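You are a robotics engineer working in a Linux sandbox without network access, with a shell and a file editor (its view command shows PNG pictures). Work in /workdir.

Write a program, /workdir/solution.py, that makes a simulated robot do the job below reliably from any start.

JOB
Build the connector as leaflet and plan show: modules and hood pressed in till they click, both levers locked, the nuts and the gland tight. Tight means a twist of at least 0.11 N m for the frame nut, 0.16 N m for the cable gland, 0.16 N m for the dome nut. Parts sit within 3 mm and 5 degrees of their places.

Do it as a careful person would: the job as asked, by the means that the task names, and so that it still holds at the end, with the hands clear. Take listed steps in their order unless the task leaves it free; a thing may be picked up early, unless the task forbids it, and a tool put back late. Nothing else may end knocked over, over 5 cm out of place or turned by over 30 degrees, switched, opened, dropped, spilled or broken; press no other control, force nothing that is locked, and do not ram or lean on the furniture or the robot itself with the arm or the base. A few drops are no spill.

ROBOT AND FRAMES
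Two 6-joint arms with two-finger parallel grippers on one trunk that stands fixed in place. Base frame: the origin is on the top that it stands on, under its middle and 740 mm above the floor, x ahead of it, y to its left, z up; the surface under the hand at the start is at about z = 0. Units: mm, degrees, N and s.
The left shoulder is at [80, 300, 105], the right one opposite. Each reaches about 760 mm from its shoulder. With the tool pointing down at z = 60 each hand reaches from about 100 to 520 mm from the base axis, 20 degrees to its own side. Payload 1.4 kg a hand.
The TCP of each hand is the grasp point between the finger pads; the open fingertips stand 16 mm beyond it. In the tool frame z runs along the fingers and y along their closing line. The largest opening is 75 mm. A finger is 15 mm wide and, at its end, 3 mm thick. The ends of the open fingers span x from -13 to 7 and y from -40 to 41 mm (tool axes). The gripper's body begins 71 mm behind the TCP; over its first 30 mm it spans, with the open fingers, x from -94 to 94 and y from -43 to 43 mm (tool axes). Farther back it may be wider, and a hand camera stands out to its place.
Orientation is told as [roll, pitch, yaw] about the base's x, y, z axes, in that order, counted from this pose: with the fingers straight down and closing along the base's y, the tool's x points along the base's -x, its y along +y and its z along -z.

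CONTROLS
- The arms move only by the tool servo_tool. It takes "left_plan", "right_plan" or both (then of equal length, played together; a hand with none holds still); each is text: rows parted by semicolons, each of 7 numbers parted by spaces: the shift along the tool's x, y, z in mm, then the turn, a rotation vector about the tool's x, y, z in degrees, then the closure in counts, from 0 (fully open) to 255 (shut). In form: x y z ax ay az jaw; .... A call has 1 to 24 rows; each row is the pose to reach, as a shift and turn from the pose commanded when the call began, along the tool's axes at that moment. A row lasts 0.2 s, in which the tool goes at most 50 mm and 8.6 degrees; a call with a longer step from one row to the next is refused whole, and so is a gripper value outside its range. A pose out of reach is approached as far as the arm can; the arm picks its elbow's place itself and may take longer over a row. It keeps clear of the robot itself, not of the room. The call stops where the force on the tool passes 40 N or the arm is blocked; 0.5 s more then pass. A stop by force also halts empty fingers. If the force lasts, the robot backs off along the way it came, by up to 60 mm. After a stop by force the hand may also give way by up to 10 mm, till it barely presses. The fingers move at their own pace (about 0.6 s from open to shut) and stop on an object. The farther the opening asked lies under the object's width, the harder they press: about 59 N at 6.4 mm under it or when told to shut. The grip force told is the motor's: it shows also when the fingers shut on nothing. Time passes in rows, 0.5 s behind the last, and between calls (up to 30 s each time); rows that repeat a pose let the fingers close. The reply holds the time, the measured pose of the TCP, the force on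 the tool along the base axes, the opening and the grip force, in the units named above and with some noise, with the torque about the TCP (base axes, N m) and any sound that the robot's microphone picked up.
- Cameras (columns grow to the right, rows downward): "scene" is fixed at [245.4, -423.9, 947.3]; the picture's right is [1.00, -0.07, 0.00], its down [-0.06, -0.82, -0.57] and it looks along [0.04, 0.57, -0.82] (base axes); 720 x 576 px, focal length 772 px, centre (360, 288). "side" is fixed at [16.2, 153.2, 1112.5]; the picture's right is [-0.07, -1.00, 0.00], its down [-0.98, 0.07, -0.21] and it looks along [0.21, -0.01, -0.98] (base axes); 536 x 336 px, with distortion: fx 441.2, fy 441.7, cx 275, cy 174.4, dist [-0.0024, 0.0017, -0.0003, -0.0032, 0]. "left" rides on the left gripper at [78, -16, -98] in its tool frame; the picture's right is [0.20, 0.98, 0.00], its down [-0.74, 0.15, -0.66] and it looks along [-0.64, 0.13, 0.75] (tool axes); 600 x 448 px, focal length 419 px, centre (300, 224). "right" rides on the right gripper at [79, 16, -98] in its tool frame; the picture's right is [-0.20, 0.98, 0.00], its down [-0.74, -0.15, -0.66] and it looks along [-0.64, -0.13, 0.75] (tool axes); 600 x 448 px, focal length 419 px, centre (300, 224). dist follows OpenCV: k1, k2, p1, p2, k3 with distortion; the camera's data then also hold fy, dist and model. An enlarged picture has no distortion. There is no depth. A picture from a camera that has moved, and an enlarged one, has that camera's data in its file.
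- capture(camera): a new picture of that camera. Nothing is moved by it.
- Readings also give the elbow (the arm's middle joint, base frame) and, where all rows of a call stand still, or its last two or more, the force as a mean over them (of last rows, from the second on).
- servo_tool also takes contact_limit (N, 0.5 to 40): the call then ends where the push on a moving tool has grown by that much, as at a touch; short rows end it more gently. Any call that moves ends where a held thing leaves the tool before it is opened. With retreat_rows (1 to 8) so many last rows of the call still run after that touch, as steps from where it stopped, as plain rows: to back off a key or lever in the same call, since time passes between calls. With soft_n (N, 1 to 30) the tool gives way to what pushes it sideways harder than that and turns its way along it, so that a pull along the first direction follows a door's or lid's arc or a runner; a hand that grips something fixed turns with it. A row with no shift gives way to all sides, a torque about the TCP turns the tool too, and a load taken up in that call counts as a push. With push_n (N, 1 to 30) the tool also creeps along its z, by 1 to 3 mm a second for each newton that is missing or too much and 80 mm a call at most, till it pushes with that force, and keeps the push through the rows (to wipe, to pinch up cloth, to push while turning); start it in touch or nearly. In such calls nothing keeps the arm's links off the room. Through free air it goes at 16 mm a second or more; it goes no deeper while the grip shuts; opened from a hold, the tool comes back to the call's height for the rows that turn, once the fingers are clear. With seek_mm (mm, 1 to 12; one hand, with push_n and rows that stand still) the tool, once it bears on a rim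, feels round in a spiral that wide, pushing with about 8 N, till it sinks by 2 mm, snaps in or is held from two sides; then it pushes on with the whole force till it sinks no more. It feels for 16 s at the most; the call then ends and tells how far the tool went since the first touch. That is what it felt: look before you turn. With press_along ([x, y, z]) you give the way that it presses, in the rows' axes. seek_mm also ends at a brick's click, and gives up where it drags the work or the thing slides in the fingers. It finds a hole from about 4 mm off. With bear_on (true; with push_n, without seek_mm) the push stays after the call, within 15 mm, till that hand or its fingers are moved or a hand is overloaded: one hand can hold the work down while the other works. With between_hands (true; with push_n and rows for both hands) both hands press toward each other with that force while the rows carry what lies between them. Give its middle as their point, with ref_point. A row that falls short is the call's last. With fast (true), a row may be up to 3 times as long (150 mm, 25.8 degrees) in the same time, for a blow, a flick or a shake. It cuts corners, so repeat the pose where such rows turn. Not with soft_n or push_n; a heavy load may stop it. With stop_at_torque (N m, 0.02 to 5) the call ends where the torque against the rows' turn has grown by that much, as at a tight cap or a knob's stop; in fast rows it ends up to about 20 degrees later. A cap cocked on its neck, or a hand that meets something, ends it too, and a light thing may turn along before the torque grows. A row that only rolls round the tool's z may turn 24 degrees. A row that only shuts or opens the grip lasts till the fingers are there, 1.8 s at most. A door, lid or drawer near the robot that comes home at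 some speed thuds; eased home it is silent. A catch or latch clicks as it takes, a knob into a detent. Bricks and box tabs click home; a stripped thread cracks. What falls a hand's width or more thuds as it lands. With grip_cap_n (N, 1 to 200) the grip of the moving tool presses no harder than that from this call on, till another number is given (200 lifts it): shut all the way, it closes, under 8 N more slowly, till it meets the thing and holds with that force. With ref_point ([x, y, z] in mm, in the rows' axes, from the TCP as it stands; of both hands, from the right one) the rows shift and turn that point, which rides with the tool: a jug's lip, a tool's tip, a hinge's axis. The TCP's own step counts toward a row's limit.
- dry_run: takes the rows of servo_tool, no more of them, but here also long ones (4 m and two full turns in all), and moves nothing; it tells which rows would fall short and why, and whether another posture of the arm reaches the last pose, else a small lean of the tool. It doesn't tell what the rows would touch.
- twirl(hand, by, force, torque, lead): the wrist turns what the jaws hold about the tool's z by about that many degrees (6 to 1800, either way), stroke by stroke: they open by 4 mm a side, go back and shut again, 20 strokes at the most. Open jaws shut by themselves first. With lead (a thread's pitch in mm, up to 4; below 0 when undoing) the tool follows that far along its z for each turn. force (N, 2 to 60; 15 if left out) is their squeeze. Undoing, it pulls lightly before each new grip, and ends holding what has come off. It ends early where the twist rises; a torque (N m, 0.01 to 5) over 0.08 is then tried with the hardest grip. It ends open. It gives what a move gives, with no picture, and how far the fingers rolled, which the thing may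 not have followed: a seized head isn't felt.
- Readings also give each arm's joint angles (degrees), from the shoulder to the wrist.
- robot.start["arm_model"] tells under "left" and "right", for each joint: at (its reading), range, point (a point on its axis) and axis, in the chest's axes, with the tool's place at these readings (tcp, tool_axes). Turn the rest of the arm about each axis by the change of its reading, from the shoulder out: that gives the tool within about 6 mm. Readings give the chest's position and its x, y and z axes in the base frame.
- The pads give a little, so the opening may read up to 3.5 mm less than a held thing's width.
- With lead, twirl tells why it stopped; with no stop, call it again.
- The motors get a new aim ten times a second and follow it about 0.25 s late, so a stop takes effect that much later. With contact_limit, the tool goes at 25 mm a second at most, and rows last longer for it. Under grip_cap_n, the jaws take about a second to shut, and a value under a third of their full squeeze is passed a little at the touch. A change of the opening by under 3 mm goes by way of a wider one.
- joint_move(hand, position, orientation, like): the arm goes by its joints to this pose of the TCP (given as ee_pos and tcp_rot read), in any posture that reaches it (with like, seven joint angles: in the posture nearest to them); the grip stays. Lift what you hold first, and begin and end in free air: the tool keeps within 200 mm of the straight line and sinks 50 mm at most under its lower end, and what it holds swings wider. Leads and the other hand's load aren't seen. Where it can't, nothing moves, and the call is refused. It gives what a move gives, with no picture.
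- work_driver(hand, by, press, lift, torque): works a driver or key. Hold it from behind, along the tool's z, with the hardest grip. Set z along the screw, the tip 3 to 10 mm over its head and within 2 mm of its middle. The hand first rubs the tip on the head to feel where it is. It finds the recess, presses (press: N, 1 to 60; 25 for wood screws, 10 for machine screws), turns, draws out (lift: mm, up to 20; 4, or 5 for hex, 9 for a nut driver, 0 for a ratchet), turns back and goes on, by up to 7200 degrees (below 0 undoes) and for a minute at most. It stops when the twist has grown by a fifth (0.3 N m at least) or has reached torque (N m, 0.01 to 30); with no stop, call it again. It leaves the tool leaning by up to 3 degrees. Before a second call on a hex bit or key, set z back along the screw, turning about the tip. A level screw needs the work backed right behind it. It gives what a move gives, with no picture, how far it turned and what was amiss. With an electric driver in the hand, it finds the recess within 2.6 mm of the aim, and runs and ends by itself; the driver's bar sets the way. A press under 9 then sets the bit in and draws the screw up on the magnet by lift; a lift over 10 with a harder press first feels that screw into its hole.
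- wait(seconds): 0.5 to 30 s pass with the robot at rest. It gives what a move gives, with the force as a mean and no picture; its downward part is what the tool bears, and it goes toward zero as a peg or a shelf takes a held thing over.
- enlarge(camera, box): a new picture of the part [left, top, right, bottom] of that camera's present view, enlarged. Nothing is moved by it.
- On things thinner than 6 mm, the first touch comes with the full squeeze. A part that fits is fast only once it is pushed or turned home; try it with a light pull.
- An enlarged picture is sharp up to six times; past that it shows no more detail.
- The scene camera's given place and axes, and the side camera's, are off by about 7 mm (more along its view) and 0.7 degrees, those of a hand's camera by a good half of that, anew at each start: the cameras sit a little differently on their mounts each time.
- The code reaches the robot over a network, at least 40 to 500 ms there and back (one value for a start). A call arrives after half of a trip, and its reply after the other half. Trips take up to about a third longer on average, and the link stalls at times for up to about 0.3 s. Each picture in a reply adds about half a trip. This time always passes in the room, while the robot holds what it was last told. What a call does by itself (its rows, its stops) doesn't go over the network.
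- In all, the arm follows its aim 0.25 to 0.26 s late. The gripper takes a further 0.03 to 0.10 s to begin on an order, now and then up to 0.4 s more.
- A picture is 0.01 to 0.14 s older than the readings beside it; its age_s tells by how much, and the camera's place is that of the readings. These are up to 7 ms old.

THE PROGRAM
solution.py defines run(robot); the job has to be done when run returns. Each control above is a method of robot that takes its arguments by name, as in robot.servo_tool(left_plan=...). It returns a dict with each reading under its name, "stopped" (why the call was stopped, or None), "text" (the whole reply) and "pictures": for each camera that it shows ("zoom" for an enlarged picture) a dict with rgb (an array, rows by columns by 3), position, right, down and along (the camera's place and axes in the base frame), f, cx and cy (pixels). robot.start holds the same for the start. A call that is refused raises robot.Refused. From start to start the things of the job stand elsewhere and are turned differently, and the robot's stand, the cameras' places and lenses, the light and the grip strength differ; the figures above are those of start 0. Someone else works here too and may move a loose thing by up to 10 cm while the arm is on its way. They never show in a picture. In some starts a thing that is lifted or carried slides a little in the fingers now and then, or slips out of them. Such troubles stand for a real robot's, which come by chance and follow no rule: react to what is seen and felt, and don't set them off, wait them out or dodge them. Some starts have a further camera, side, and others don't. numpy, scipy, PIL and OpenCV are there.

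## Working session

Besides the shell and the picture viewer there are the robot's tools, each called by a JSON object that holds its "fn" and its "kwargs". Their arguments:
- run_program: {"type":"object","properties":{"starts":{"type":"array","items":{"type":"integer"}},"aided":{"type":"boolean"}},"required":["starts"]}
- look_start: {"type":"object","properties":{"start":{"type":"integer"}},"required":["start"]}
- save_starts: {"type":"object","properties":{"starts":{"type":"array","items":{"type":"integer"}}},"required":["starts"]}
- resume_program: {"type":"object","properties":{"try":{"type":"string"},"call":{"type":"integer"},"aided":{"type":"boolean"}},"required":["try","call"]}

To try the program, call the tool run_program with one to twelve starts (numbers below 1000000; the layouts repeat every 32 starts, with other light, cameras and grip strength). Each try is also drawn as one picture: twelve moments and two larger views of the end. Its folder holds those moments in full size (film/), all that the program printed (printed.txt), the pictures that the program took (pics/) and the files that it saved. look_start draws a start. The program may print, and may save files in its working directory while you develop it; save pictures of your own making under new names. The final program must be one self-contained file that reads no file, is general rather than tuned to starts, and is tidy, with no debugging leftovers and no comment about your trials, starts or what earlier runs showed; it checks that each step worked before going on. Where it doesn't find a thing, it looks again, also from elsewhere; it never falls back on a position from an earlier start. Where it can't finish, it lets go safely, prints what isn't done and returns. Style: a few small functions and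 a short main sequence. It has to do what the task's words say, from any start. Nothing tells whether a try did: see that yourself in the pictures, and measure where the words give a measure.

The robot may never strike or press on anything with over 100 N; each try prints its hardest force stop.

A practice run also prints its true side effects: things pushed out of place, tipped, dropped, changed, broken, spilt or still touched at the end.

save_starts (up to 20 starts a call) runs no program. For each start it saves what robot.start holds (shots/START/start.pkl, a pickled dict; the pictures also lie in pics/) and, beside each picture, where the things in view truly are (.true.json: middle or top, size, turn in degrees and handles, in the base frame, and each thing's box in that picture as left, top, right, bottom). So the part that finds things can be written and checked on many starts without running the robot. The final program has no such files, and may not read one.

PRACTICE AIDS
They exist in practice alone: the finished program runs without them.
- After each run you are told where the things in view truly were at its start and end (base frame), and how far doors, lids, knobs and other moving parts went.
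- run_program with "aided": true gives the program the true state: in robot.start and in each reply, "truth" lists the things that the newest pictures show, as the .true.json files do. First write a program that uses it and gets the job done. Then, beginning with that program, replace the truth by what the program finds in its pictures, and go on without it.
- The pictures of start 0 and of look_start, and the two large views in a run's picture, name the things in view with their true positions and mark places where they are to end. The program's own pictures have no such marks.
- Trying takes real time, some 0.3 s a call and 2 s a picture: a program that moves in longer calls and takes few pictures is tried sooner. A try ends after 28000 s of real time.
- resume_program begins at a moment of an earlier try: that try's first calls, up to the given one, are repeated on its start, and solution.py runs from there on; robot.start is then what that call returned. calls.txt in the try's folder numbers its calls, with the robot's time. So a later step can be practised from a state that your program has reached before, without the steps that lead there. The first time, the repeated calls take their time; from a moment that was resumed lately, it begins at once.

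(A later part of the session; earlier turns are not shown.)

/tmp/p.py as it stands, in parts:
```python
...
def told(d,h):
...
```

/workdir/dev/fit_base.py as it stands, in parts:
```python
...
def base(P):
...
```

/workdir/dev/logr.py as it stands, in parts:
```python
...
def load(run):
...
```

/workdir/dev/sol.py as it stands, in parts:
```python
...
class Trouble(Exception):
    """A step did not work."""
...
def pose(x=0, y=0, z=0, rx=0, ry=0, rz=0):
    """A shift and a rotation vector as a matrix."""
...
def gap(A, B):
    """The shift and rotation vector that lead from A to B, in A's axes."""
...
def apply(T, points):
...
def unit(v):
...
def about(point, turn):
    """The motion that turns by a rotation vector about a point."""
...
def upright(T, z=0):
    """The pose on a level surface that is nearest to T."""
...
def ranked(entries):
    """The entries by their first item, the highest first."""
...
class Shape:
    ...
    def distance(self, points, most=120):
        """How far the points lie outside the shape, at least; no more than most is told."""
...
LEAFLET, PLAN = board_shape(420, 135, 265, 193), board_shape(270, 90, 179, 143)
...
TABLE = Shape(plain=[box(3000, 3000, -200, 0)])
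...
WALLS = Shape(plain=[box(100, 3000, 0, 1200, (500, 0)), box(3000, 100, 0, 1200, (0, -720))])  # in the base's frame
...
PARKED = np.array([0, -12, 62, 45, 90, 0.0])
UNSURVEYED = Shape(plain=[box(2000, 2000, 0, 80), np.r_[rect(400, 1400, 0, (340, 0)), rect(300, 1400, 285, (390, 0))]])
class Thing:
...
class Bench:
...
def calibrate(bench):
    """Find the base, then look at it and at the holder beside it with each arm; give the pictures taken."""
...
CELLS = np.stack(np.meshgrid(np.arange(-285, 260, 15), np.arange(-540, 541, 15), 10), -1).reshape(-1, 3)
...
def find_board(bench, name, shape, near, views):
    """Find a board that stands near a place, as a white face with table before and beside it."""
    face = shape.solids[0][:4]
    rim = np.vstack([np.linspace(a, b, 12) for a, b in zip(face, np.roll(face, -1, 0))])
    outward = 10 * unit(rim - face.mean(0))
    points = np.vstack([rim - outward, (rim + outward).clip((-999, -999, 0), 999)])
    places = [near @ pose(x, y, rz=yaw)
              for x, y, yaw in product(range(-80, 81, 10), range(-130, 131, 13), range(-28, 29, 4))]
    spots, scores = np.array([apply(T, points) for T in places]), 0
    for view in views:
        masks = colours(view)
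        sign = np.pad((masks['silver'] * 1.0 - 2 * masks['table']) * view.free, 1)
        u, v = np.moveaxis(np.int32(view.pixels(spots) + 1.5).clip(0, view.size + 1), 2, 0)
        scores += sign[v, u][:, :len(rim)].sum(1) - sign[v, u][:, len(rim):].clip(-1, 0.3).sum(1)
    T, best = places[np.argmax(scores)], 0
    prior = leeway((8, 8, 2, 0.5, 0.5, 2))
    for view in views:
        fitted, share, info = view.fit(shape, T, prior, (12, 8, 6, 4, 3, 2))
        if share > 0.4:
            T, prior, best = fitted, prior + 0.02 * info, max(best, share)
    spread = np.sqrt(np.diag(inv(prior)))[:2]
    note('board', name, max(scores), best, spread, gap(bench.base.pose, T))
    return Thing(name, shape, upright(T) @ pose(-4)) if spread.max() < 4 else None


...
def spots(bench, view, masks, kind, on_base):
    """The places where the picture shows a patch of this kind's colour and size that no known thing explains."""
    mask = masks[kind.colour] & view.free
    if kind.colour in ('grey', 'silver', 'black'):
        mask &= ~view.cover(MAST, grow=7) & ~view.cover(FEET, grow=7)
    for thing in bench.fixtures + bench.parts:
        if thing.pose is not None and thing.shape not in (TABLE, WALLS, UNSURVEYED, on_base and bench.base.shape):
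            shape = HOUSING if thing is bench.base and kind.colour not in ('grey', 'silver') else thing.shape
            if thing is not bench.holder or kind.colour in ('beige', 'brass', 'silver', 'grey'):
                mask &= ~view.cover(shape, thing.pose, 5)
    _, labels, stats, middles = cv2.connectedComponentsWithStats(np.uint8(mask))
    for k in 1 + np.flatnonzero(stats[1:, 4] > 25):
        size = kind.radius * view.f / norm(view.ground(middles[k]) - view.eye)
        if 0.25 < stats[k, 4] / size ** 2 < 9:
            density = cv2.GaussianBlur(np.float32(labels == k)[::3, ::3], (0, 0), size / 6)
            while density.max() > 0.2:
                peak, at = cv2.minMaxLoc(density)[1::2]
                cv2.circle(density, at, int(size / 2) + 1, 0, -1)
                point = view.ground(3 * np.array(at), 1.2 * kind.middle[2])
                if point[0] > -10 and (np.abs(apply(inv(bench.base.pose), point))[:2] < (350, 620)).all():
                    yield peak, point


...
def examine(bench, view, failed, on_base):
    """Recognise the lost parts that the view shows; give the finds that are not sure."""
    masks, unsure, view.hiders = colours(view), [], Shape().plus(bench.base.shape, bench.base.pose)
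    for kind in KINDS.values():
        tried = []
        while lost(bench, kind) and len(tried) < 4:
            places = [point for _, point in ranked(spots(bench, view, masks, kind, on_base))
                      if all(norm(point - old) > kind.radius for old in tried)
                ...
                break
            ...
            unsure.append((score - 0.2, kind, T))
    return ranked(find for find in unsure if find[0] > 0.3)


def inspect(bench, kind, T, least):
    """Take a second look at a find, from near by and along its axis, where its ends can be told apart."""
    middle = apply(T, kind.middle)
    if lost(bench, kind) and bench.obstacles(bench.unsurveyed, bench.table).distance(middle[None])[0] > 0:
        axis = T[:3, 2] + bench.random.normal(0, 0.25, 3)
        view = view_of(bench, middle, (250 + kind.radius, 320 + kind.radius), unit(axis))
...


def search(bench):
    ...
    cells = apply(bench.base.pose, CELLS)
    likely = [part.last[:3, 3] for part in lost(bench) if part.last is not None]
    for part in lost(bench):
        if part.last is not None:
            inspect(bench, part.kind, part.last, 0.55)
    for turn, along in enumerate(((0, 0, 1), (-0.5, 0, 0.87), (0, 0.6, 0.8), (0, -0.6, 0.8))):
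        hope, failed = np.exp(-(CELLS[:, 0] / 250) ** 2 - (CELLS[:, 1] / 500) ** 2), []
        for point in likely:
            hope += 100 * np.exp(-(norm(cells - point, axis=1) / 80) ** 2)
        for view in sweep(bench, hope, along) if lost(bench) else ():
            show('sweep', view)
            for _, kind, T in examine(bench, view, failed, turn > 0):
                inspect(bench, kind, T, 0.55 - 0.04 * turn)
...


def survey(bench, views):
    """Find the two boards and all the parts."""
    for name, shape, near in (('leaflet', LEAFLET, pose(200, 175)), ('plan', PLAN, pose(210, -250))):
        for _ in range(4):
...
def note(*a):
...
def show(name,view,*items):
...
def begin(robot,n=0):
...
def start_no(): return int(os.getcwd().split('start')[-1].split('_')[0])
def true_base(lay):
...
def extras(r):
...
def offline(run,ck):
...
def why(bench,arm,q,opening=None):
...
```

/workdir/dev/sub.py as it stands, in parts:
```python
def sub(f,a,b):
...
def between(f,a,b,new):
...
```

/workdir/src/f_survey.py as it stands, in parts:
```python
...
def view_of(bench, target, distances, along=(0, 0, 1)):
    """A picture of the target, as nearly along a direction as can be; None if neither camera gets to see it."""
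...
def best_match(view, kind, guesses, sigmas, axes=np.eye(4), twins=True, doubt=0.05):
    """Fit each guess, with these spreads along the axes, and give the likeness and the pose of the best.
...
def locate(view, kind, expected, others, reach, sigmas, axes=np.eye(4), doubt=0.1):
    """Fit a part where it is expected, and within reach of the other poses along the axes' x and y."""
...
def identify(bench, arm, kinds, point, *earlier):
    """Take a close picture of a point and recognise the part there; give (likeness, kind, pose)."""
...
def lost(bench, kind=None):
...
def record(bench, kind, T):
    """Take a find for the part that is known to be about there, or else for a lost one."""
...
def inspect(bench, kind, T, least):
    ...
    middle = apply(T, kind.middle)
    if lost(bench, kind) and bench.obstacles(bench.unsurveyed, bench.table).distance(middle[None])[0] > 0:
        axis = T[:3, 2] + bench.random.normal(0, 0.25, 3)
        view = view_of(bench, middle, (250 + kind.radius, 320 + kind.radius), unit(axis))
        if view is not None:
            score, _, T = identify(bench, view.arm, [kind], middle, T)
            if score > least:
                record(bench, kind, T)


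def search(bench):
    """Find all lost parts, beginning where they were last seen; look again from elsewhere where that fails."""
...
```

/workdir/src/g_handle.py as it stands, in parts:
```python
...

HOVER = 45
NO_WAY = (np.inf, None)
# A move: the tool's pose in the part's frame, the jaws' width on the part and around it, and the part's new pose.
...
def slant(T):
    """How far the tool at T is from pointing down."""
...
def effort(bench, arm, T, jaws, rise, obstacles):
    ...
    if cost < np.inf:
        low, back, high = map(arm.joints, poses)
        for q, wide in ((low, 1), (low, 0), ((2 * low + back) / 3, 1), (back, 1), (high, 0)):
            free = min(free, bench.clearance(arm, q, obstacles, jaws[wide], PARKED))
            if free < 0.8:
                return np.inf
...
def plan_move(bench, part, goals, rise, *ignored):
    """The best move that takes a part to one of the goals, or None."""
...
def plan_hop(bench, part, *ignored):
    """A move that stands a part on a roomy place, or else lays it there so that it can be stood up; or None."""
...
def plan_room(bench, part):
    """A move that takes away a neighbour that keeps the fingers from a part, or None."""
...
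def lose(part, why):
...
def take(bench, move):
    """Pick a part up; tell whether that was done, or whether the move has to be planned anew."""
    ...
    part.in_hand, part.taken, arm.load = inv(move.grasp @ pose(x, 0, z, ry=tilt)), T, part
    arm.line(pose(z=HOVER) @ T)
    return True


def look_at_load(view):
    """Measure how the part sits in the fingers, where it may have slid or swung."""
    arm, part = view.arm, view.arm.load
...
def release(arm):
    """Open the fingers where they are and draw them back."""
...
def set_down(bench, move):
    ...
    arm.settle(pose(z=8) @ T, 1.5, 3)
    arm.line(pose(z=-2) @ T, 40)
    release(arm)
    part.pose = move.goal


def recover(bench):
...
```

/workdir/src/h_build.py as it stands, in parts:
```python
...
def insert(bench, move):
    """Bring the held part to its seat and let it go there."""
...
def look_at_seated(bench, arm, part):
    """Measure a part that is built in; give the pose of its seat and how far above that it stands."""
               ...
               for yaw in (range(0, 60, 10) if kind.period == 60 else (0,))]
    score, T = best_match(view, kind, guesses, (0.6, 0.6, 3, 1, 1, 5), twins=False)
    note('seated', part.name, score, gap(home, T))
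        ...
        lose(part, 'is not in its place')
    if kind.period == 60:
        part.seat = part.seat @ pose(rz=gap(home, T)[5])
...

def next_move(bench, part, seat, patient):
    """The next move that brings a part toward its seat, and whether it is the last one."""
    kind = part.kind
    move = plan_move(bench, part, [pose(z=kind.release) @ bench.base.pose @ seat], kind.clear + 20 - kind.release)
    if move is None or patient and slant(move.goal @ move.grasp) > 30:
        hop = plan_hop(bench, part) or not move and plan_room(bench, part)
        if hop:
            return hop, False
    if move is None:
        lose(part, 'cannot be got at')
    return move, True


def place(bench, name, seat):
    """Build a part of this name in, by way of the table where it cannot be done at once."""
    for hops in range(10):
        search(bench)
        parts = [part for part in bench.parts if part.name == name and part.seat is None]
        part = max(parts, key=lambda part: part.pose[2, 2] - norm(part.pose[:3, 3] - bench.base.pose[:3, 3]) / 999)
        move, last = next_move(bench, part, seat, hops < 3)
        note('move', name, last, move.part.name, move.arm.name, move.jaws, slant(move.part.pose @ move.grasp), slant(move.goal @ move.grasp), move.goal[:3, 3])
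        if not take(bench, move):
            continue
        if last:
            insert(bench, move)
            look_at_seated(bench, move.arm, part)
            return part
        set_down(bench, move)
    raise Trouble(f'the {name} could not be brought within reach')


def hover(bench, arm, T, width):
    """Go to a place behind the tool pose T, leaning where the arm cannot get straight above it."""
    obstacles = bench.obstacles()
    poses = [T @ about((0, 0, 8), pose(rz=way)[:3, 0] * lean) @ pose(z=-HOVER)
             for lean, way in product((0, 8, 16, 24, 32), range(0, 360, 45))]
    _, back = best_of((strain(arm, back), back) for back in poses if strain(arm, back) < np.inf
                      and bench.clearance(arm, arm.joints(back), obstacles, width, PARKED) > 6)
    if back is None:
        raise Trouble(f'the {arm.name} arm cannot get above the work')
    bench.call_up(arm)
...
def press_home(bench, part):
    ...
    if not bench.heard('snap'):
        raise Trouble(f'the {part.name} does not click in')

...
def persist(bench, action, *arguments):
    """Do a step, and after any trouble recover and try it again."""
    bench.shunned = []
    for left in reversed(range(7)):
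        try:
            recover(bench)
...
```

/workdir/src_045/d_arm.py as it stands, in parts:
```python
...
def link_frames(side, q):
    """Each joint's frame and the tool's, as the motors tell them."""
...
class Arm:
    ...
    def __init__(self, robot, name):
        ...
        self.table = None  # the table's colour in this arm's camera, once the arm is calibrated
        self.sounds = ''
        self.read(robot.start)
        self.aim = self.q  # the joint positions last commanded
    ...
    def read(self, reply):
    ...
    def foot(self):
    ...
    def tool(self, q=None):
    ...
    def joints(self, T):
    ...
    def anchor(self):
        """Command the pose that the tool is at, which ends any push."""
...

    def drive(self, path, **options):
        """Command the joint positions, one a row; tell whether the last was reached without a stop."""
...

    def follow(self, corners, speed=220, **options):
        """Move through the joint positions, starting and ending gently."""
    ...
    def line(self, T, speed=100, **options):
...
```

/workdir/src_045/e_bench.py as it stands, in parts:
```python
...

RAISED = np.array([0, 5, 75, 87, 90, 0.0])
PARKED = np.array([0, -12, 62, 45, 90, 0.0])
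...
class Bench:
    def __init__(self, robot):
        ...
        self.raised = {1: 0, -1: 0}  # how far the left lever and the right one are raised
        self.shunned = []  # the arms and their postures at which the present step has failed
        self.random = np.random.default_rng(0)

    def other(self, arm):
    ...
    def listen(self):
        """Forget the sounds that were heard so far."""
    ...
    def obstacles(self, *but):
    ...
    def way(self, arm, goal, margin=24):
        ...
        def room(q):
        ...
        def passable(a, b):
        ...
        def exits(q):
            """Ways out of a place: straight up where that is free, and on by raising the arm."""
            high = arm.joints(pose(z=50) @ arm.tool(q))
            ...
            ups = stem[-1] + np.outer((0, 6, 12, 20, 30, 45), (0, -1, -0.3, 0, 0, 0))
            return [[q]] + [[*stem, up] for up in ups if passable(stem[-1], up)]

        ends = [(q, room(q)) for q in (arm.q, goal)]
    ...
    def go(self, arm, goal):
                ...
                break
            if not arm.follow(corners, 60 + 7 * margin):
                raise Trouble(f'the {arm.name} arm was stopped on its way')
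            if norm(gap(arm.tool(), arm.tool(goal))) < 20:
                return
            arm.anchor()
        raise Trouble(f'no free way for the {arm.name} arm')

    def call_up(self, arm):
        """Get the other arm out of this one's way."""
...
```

```bash
cd /workdir; python3 - <<'E'
import sys;sys.path.insert(0,'dev')
from sub import *
# arms
between('d_arm.py','    def drive(self','    def follow(self','''    def plan(self, path):
        """The rows for a path of joint positions, as the robot's controls take them."""
        origin = link_frames(self.side, self.aim)[-1]
        steps = [gap(origin, link_frames(self.side, q)[-1]) for q in path]
        return {self.name + '_plan': ';'.join(' '.join(f'{v:.3f}' for v in step) + f' {self.jaw}' for step in steps)}

    def drive(self, path, **options):
        """Command the joint positions, one a row; tell whether the last was reached without a stop."""
        for first in range(0, len(path), 24):
            reply = self.read(self.robot.servo_tool(**self.plan(path[first:][:24]), **options))
            self.aim, self.stopped = path[first:][:24][-1], reply['stopped']
            note('drive', len(path[first:][:24]), options, self.told[:3, 3], self.force, self.opening, extras(reply))
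            short = self.stopped or 'out of reach' in reply['text']
            if short or 'push_n' in options:
                self.anchor()
            if short:
                return False
        return True

''')
sub('d_arm.py','''        self.sounds = ''
''','''        self.sounds, self.stopped = '', None
''')
# bench
sub('e_bench.py','''        self.shunned = []  # the arms and their postures at which the present step has failed
''','''        self.shunned = []  # the arms and their postures at which the present step has failed
        self.barred = []  # those that the robot does not permit
''')
sub('e_bench.py','''            """Ways out of a place: straight up where that is free, and on by raising the arm."""''','''            """Ways out of a place: straight up where that is free, and on by raising the arm or else anyhow."""''')
sub('e_bench.py','''            return [[q]] + [[*stem, up] for up in ups if passable(stem[-1], up)]
''','''            ways = [[*stem, up] for up in ups if passable(stem[-1], up)]
            if len(ways) < 4:
                ways += [[q, on] for on in self.random.normal(q, 20, (40, 6)) if room(on) > room(q) and passable(q, on)]
            return [[q]] + ways
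''')
sub('e_bench.py','''            if not arm.follow(corners, 60 + 7 * margin):
                raise Trouble(f'the {arm.name} arm was stopped on its way')
            if norm(gap(arm.tool(), arm.tool(goal))) < 20:
                return
            arm.anchor()
        raise Trouble(f'no free way for the {arm.name} arm')
''','''            if arm.follow(corners, 60 + 7 * margin) and norm(gap(arm.tool(), arm.tool(goal))) < 20:
                return
            if arm.stopped:
                raise Trouble(f'the {arm.name} arm was stopped on its way')
            arm.anchor()
        raise Trouble(f'no free way for the {arm.name} arm')

    def permits(self, arm, T):
        """Ask whether the robot, which guards against hitting itself, lets the tool come to T and a little farther in."""
        inward = unit(arm.foot()[:3, 3] + (60, 300 * arm.side, 0) - T[:3, 3])
        corners = [arm.aim, *(self.way(arm, arm.joints(T @ pose(z=-HOVER)), 3) or []), arm.joints(pose(*6 * inward) @ T)]
        path = np.vstack([np.linspace(a, b, 24 // len(corners) + 1)[1:] for a, b in zip(corners, corners[1:])])
        text = self.robot.dry_run(**arm.plan(path))['text']
        note('permits', len(corners), text[:150])
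        if f' {len(path)} (' in text:
            self.barred.append((arm, arm.joints(T)))
        return f' {len(path)} (' not in text
''')
sub('g_handle.py','''HOVER = 45
''','')
sub('e_bench.py','''RAISED = np''','''HOVER = 45  # how far the tool stays behind a pose while it looks
RAISED = np''')
sub('g_handle.py','''        low, back, high = map(arm.joints, poses)
''','''        low, back, high = map(arm.joints, poses)
        if any(barred is arm and np.abs(q - low).max() < 12 for barred, q in bench.barred):
            return np.inf
''')
sub('g_handle.py','''    arm.line(pose(z=HOVER) @ T)
    return True
''','''    arm.line(pose(z=HOVER) @ T)
    if arm.opening > 5 and arm.tool()[2, 3] < T[2, 3] + HOVER / 3:
        release(arm)
        lose(part, 'does not come up')
    return True
''')
sub('g_handle.py','''    arm.line(pose(z=-2) @ T, 40)
    release(arm)
''','''    arm.line(pose(z=-2) @ T, 40)
    if arm.tool()[2, 3] > T[2, 3] + 7:
        raise Trouble(f'the {part.name} does not come down')
    release(arm)
''')
# building
between('h_build.py',"    score, T = best_match(view, kind, guesses, (0.6, 0.6, 3","    if kind.period == 60:",'''    score, T = best_match(view, kind, guesses, (1.2, 1.2, 3, 1.2, 1.2, 5), twins=False, doubt=0)
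    tilted = [T @ pose(z=z) @ about(kind.middle, pose(rz=way)[:3, 0] * tilt)
              for tilt, way, z in product((12, 24), range(0, 360, 45), (1, 6))]
    rival, askew = locate(view, kind, tilted[0], tilted, 8, (4, 4, 4, 5, 5, 5), doubt=0)
    note('seated', part.name, score, gap(home, T), rival)
    show('seated', view, (part.shape, T))
    if score < max(0.28, rival / 1.5) or gap(home, T)[2] > kind.release + (0 if part.name in ('frame', 'bung') else 5):
        part.pose = askew if rival > score else T
        lose(part, 'is not in its place')
''')
between('h_build.py','def next_move(','def hover(','''def next_move(bench, part, seat, patient):
    """The next move that brings a part toward its seat, and whether it is the last one."""
    kind = part.kind
    for _ in range(12):
        last = plan_move(bench, part, [pose(z=kind.release) @ bench.base.pose @ seat], kind.clear + 20 - kind.release)
        move = last
        if last is None or patient and slant(last.goal @ last.grasp) > 30:
            move = plan_hop(bench, part) or last or plan_room(bench, part)
        if move is None:
            break
        bench.call_up(move.arm)
        if all(bench.permits(move.arm, T @ move.grasp) for T in (move.part.pose, move.goal)):
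            return move, move is last
    lose(part, 'cannot be got at')


def place(bench, name, seat):
    """Build a part of this name in, by way of the table where it cannot be done at once."""
    def merit(part):
        """A part that lies on the work comes first, then one that stands upright."""
        return 3 * (part.pose[2, 3] > 50) + part.pose[2, 2] - norm(part.pose[:3, 3] - bench.base.pose[:3, 3]) / 999

    for hops in range(10):
        search(bench)
        part = max((part for part in bench.parts if part.name == name and part.seat is None), key=merit)
        off = gap(bench.base.pose @ seat, part.pose)
        if norm(off[:2]) < 4.5 and off[2] < part.kind.release + 3 and part.pose[2, 2] > 0.985:
            part.seat, part.pose = seat, bench.base.pose @ seat
            return part
        move, last = next_move(bench, part, seat, hops < 3)
        note('move', name, last, move.part.name, move.arm.name, move.jaws, slant(move.part.pose @ move.grasp), slant(move.goal @ move.grasp), move.goal[:3, 3])
        if not take(bench, move):
            continue
        if last:
            insert(bench, move)
            look_at_seated(bench, move.arm, part)
            return part
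        set_down(bench, move)
    raise Trouble(f'the {name} could not be brought within reach')


''')
sub('h_build.py','''        raise Trouble(f'the {part.name} does not click in')''','''        lose(part, 'does not click in')''')
sub('h_build.py','''    bench.shunned = []
    for left''','''    bench.shunned = []
    bench.listen()
    for left''')
# survey
sub('f_survey.py','''    if lost(bench, kind) and bench.obstacles(bench.unsurveyed, bench.table).distance(middle[None])[0] > 0:
        axis = T[:3, 2] + bench.random.normal(0, 0.25, 3)
        view = view_of(bench, middle, (250 + kind.radius, 320 + kind.radius), unit(axis))
        if view is not None:
            score, _, T = identify(bench, view.arm, [kind], middle, T)
            if score > least:
                record(bench, kind, T)
''','''    view = view_of(bench, middle, (250 + kind.radius, 320 + kind.radius), unit(T[:3, 2] + bench.random.normal(0, 0.25, 3)))
    if view is not None:
        score, _, T = identify(bench, view.arm, [kind], middle, T)
        if score > least:
            record(bench, kind, T)
''')
E
grep -n "def view_of" -A8 src/f_survey.py | head -12
```

```text
27:def view_of(bench, target, distances, along=(0, 0, 1)):
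28-    """A picture of the target, as nearly along a direction as can be; None if neither camera gets to see it."""
29-    obstacles = bench.obstacles(bench.unsurveyed)
30-    for arm in sorted(bench.able(), key=lambda arm: -arm.side * target[1] - 60 * (arm is bench.busy)):
31-        stands = []
32-        for q in bench.viewpoints(arm, target, distances):
33-            eye = (arm.tool(q) @ arm.mount)[:3, 3]
34-            if not obstacles.hides(eye, target[None])[0]:
35-                merit = 300 * abs(unit(eye - target) @ along) - np.abs(q - arm.q).max() / 3
```

```bash
cd /workdir; python3 - <<'E'
import sys;sys.path.insert(0,'dev')
from sub import *
sub('f_survey.py','''    middle = apply(T, kind.middle)
    view = view_of(bench, middle, (250 + kind.radius, 320 + kind.radius), unit(T[:3, 2] + bench.random.normal(0, 0.25, 3)))
''','''    middle, axis = apply(T, kind.middle), unit(T[:3, 2] + bench.random.normal(0, 0.25, 3))
    view = view_of(bench, middle + (0, 0, kind.radius + 3), (230, 300), axis) if lost(bench, kind) else None
''')
sub('f_survey.py','''    return ranked(find for find in unsure if find[0] > 0.3)
''','''    known = bench.obstacles(bench.unsurveyed, bench.table)
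    return ranked(find for find in unsure if find[0] > 0.3 and known.distance(apply(find[2], [find[1].middle])) > 0)
''')
sub('f_survey.py','''    likely = [part.last[:3, 3] for part in lost(bench) if part.last is not None]
    for part in lost(bench):
        if part.last is not None:
            inspect(bench, part.kind, part.last, 0.55)
    for turn, along in enumerate(((0, 0, 1), (-0.5, 0, 0.87), (0, 0.6, 0.8), (0, -0.6, 0.8))):
        hope, failed = np.exp(-(CELLS[:, 0] / 250) ** 2 - (CELLS[:, 1] / 500) ** 2), []
        for point in likely:
            hope += 100 * np.exp(-(norm(cells - point, axis=1) / 80) ** 2)
''','''    for turn, along in enumerate(((0, 0, 1), (-0.5, 0, 0.87), (0, 0.6, 0.8), (0, -0.6, 0.8))):
        hope, failed = np.exp(-(CELLS[:, 0] / 250) ** 2 - (CELLS[:, 1] / 500) ** 2), []
        for part in lost(bench) * 2:
            if part.last is not None:
                hope += 50 * np.exp(-(norm(cells[:, :2] - part.last[:2, 3], axis=1) / 80) ** 2)
                inspect(bench, part.kind, part.last, 0.55 - 0.04 * turn)
''')
sub('f_survey.py','''        if thing.pose is not None and thing.shape not in (TABLE, WALLS, UNSURVEYED, on_base and bench.base.shape):
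''','''        below = thing is bench.base or thing in bench.parts and thing.seat is not None and thing.kind.colour != kind.colour
        if thing.pose is not None and thing.shape not in (TABLE, WALLS, UNSURVEYED) and not (on_base and below):
''')
sub('f_survey.py','''    """Find a board that stands near a place, as a white face with table before and beside it."""''','''    """Find a board near a place, as a white face with table before and beside it; also tell whether that is sure."""''')
sub('f_survey.py','''    return Thing(name, shape, upright(T) @ pose(-4)) if spread.max() < 4 else None''','''    return Thing(name, shape, upright(T) @ pose(-4)), spread.max() < 4''')
between('f_survey.py',"    for name, shape, near in (('leaflet'","    search(bench)\n    bench.fixtures.remove",'''    for name, shape, x, y, end in (('leaflet', LEAFLET, 200, 175, 210), ('plan', PLAN, 210, -250, -135)):
        near = bench.base.pose @ pose(x, y)
        for along in (1, -1, 0.6, 1.3, -0.5):  # the outer end first
            view = view_of(bench, apply(near, (0, along * end, 30)), (400, 460), near[:3, :3] @ (-0.6, 0, 0.8))
            views = views + [view] * bool(view)
            board, sure = find_board(bench, name, shape, near, views)
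            if sure:
                bench.fixtures.append(board)
                break
        else:
            bench.fixtures += [Thing(name, shape, board.pose @ pose(-10, aside)) for aside in (-90, 90)]
''')
sub('f_survey.py','''    """Find the two boards and all the parts."""''','''    """Find the two boards and all the parts; a board whose ends do not show is given room on both sides."""''')
E
sed -i 's/b=_U(open(path,.rb.)).load();b.shunned=\[\]/b=_U(open(path,"rb")).load();b.shunned=[];b.barred=getattr(b,"barred",[])/' dev/harness.py
cat > dev/m_x.py <<'E'
def run(robot):
    robot=begin(robot);bench=Bench(robot)
    global search
    search=lambda b:0
    survey(bench,calibrate(bench))
    lay=start_no()%32
    for t in pickle.load(open('/workdir/truth_all.pkl','rb'))[lay]:
        if t['name'] in('leaflet','module plan'): print('true',t['name'],gap(true_base(lay),pose(*t['centre'][:2],rz=t['yaw']+90)@pose(-t['size'][1]/2))[[0,1,5]].round())
    print(*[l for l in open('dbg.txt') if 'board' in l])
E
python3 build.py dev/m_x.py; python3 - <<'E'
import sys;sys.path.insert(0,'/workdir/dev')
from sol import *
b=offline('045_start95','09');a=b.arms[1];b.arms[0].q=PARKED;a.q=np.array([131.9,3.2,117.7,65.0,118.4,-46.7]);a.opening=41
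print(why(b,a,a.q));t=time.time()
for m in (24,12,6,3): print(m,b.way(a,PARKED,m),time.time()-t)
E
```

```text
1997 lines
([(np.float64(-0.8), 'mast', -271), (np.float64(70.3), 'table', -281), (np.float64(82.0), 'air module', -2)], 292, 110, 23)
24 [array([155.33, -29.2 , 101.62,  60.49, 124.11, -41.07]), array([  5.72, -28.13,  93.87,  87.37,  93.66, -18.99]), array([  0., -12.,  62.,  45.,  90.,   0.]), array([  0., -12.,  62.,  45.,  90.,   0.])] 0.48265647888183594
12 [array([127.19, -36.24, 132.41,  78.69, 131.09, -42.82]), array([ 26.93, -12.68,  60.62,  59.  ,  89.51,   3.93]), array([  0., -12.,  62.,  45.,  90.,   0.]), array([  0., -12.,  62.,  45.,  90.,   0.])] 1.1078548431396484
6 None 1.7949130535125732
3 [array([124.79, -16.3 , 127.32,  75.77, 108.4 , -51.42]), array([  9.17,  -7.74, 102.18,  86.43, 102.65, -44.46]), array([  0., -12.,  62.,  45.,  90.,   0.])] 2.2853095531463623
```

```bash
cd /workdir; ls; wc -l src/*; cat dev/m_x.py; cat dev/m_full.py
```

```text
build.py
dev
kin0.py
pics
runs
shots
solution.py
src
src_041
src_043
src_045
src_old
start0
summ.py
summ2.py
truth_all.pkl
  167 src/a_geometry.py
  147 src/b_view.py
  137 src/c_shapes.py
  221 src/d_arm.py
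  284 src/e_bench.py
  337 src/f_survey.py
  223 src/g_handle.py
  388 src/h_build.py
 1904 total
def run(robot):
    robot=begin(robot);bench=Bench(robot)
    global search
    search=lambda b:0
    survey(bench,calibrate(bench))
    lay=start_no()%32
    for t in pickle.load(open('/workdir/truth_all.pkl','rb'))[lay]:
        if t['name'] in('leaflet','module plan'): print('true',t['name'],gap(true_base(lay),pose(*t['centre'][:2],rz=t['yaw']+90)@pose(-t['size'][1]/2))[[0,1,5]].round())
    print(*[l for l in open('dbg.txt') if 'board' in l])
_run=run
def run(robot):
    robot=begin(robot)
    try: _run(robot)
    except Exception: traceback.print_exc(file=sys.stdout)
    print('calls',robot.n,'clock',robot.clock,'cpu %.0f'%time.process_time())
```

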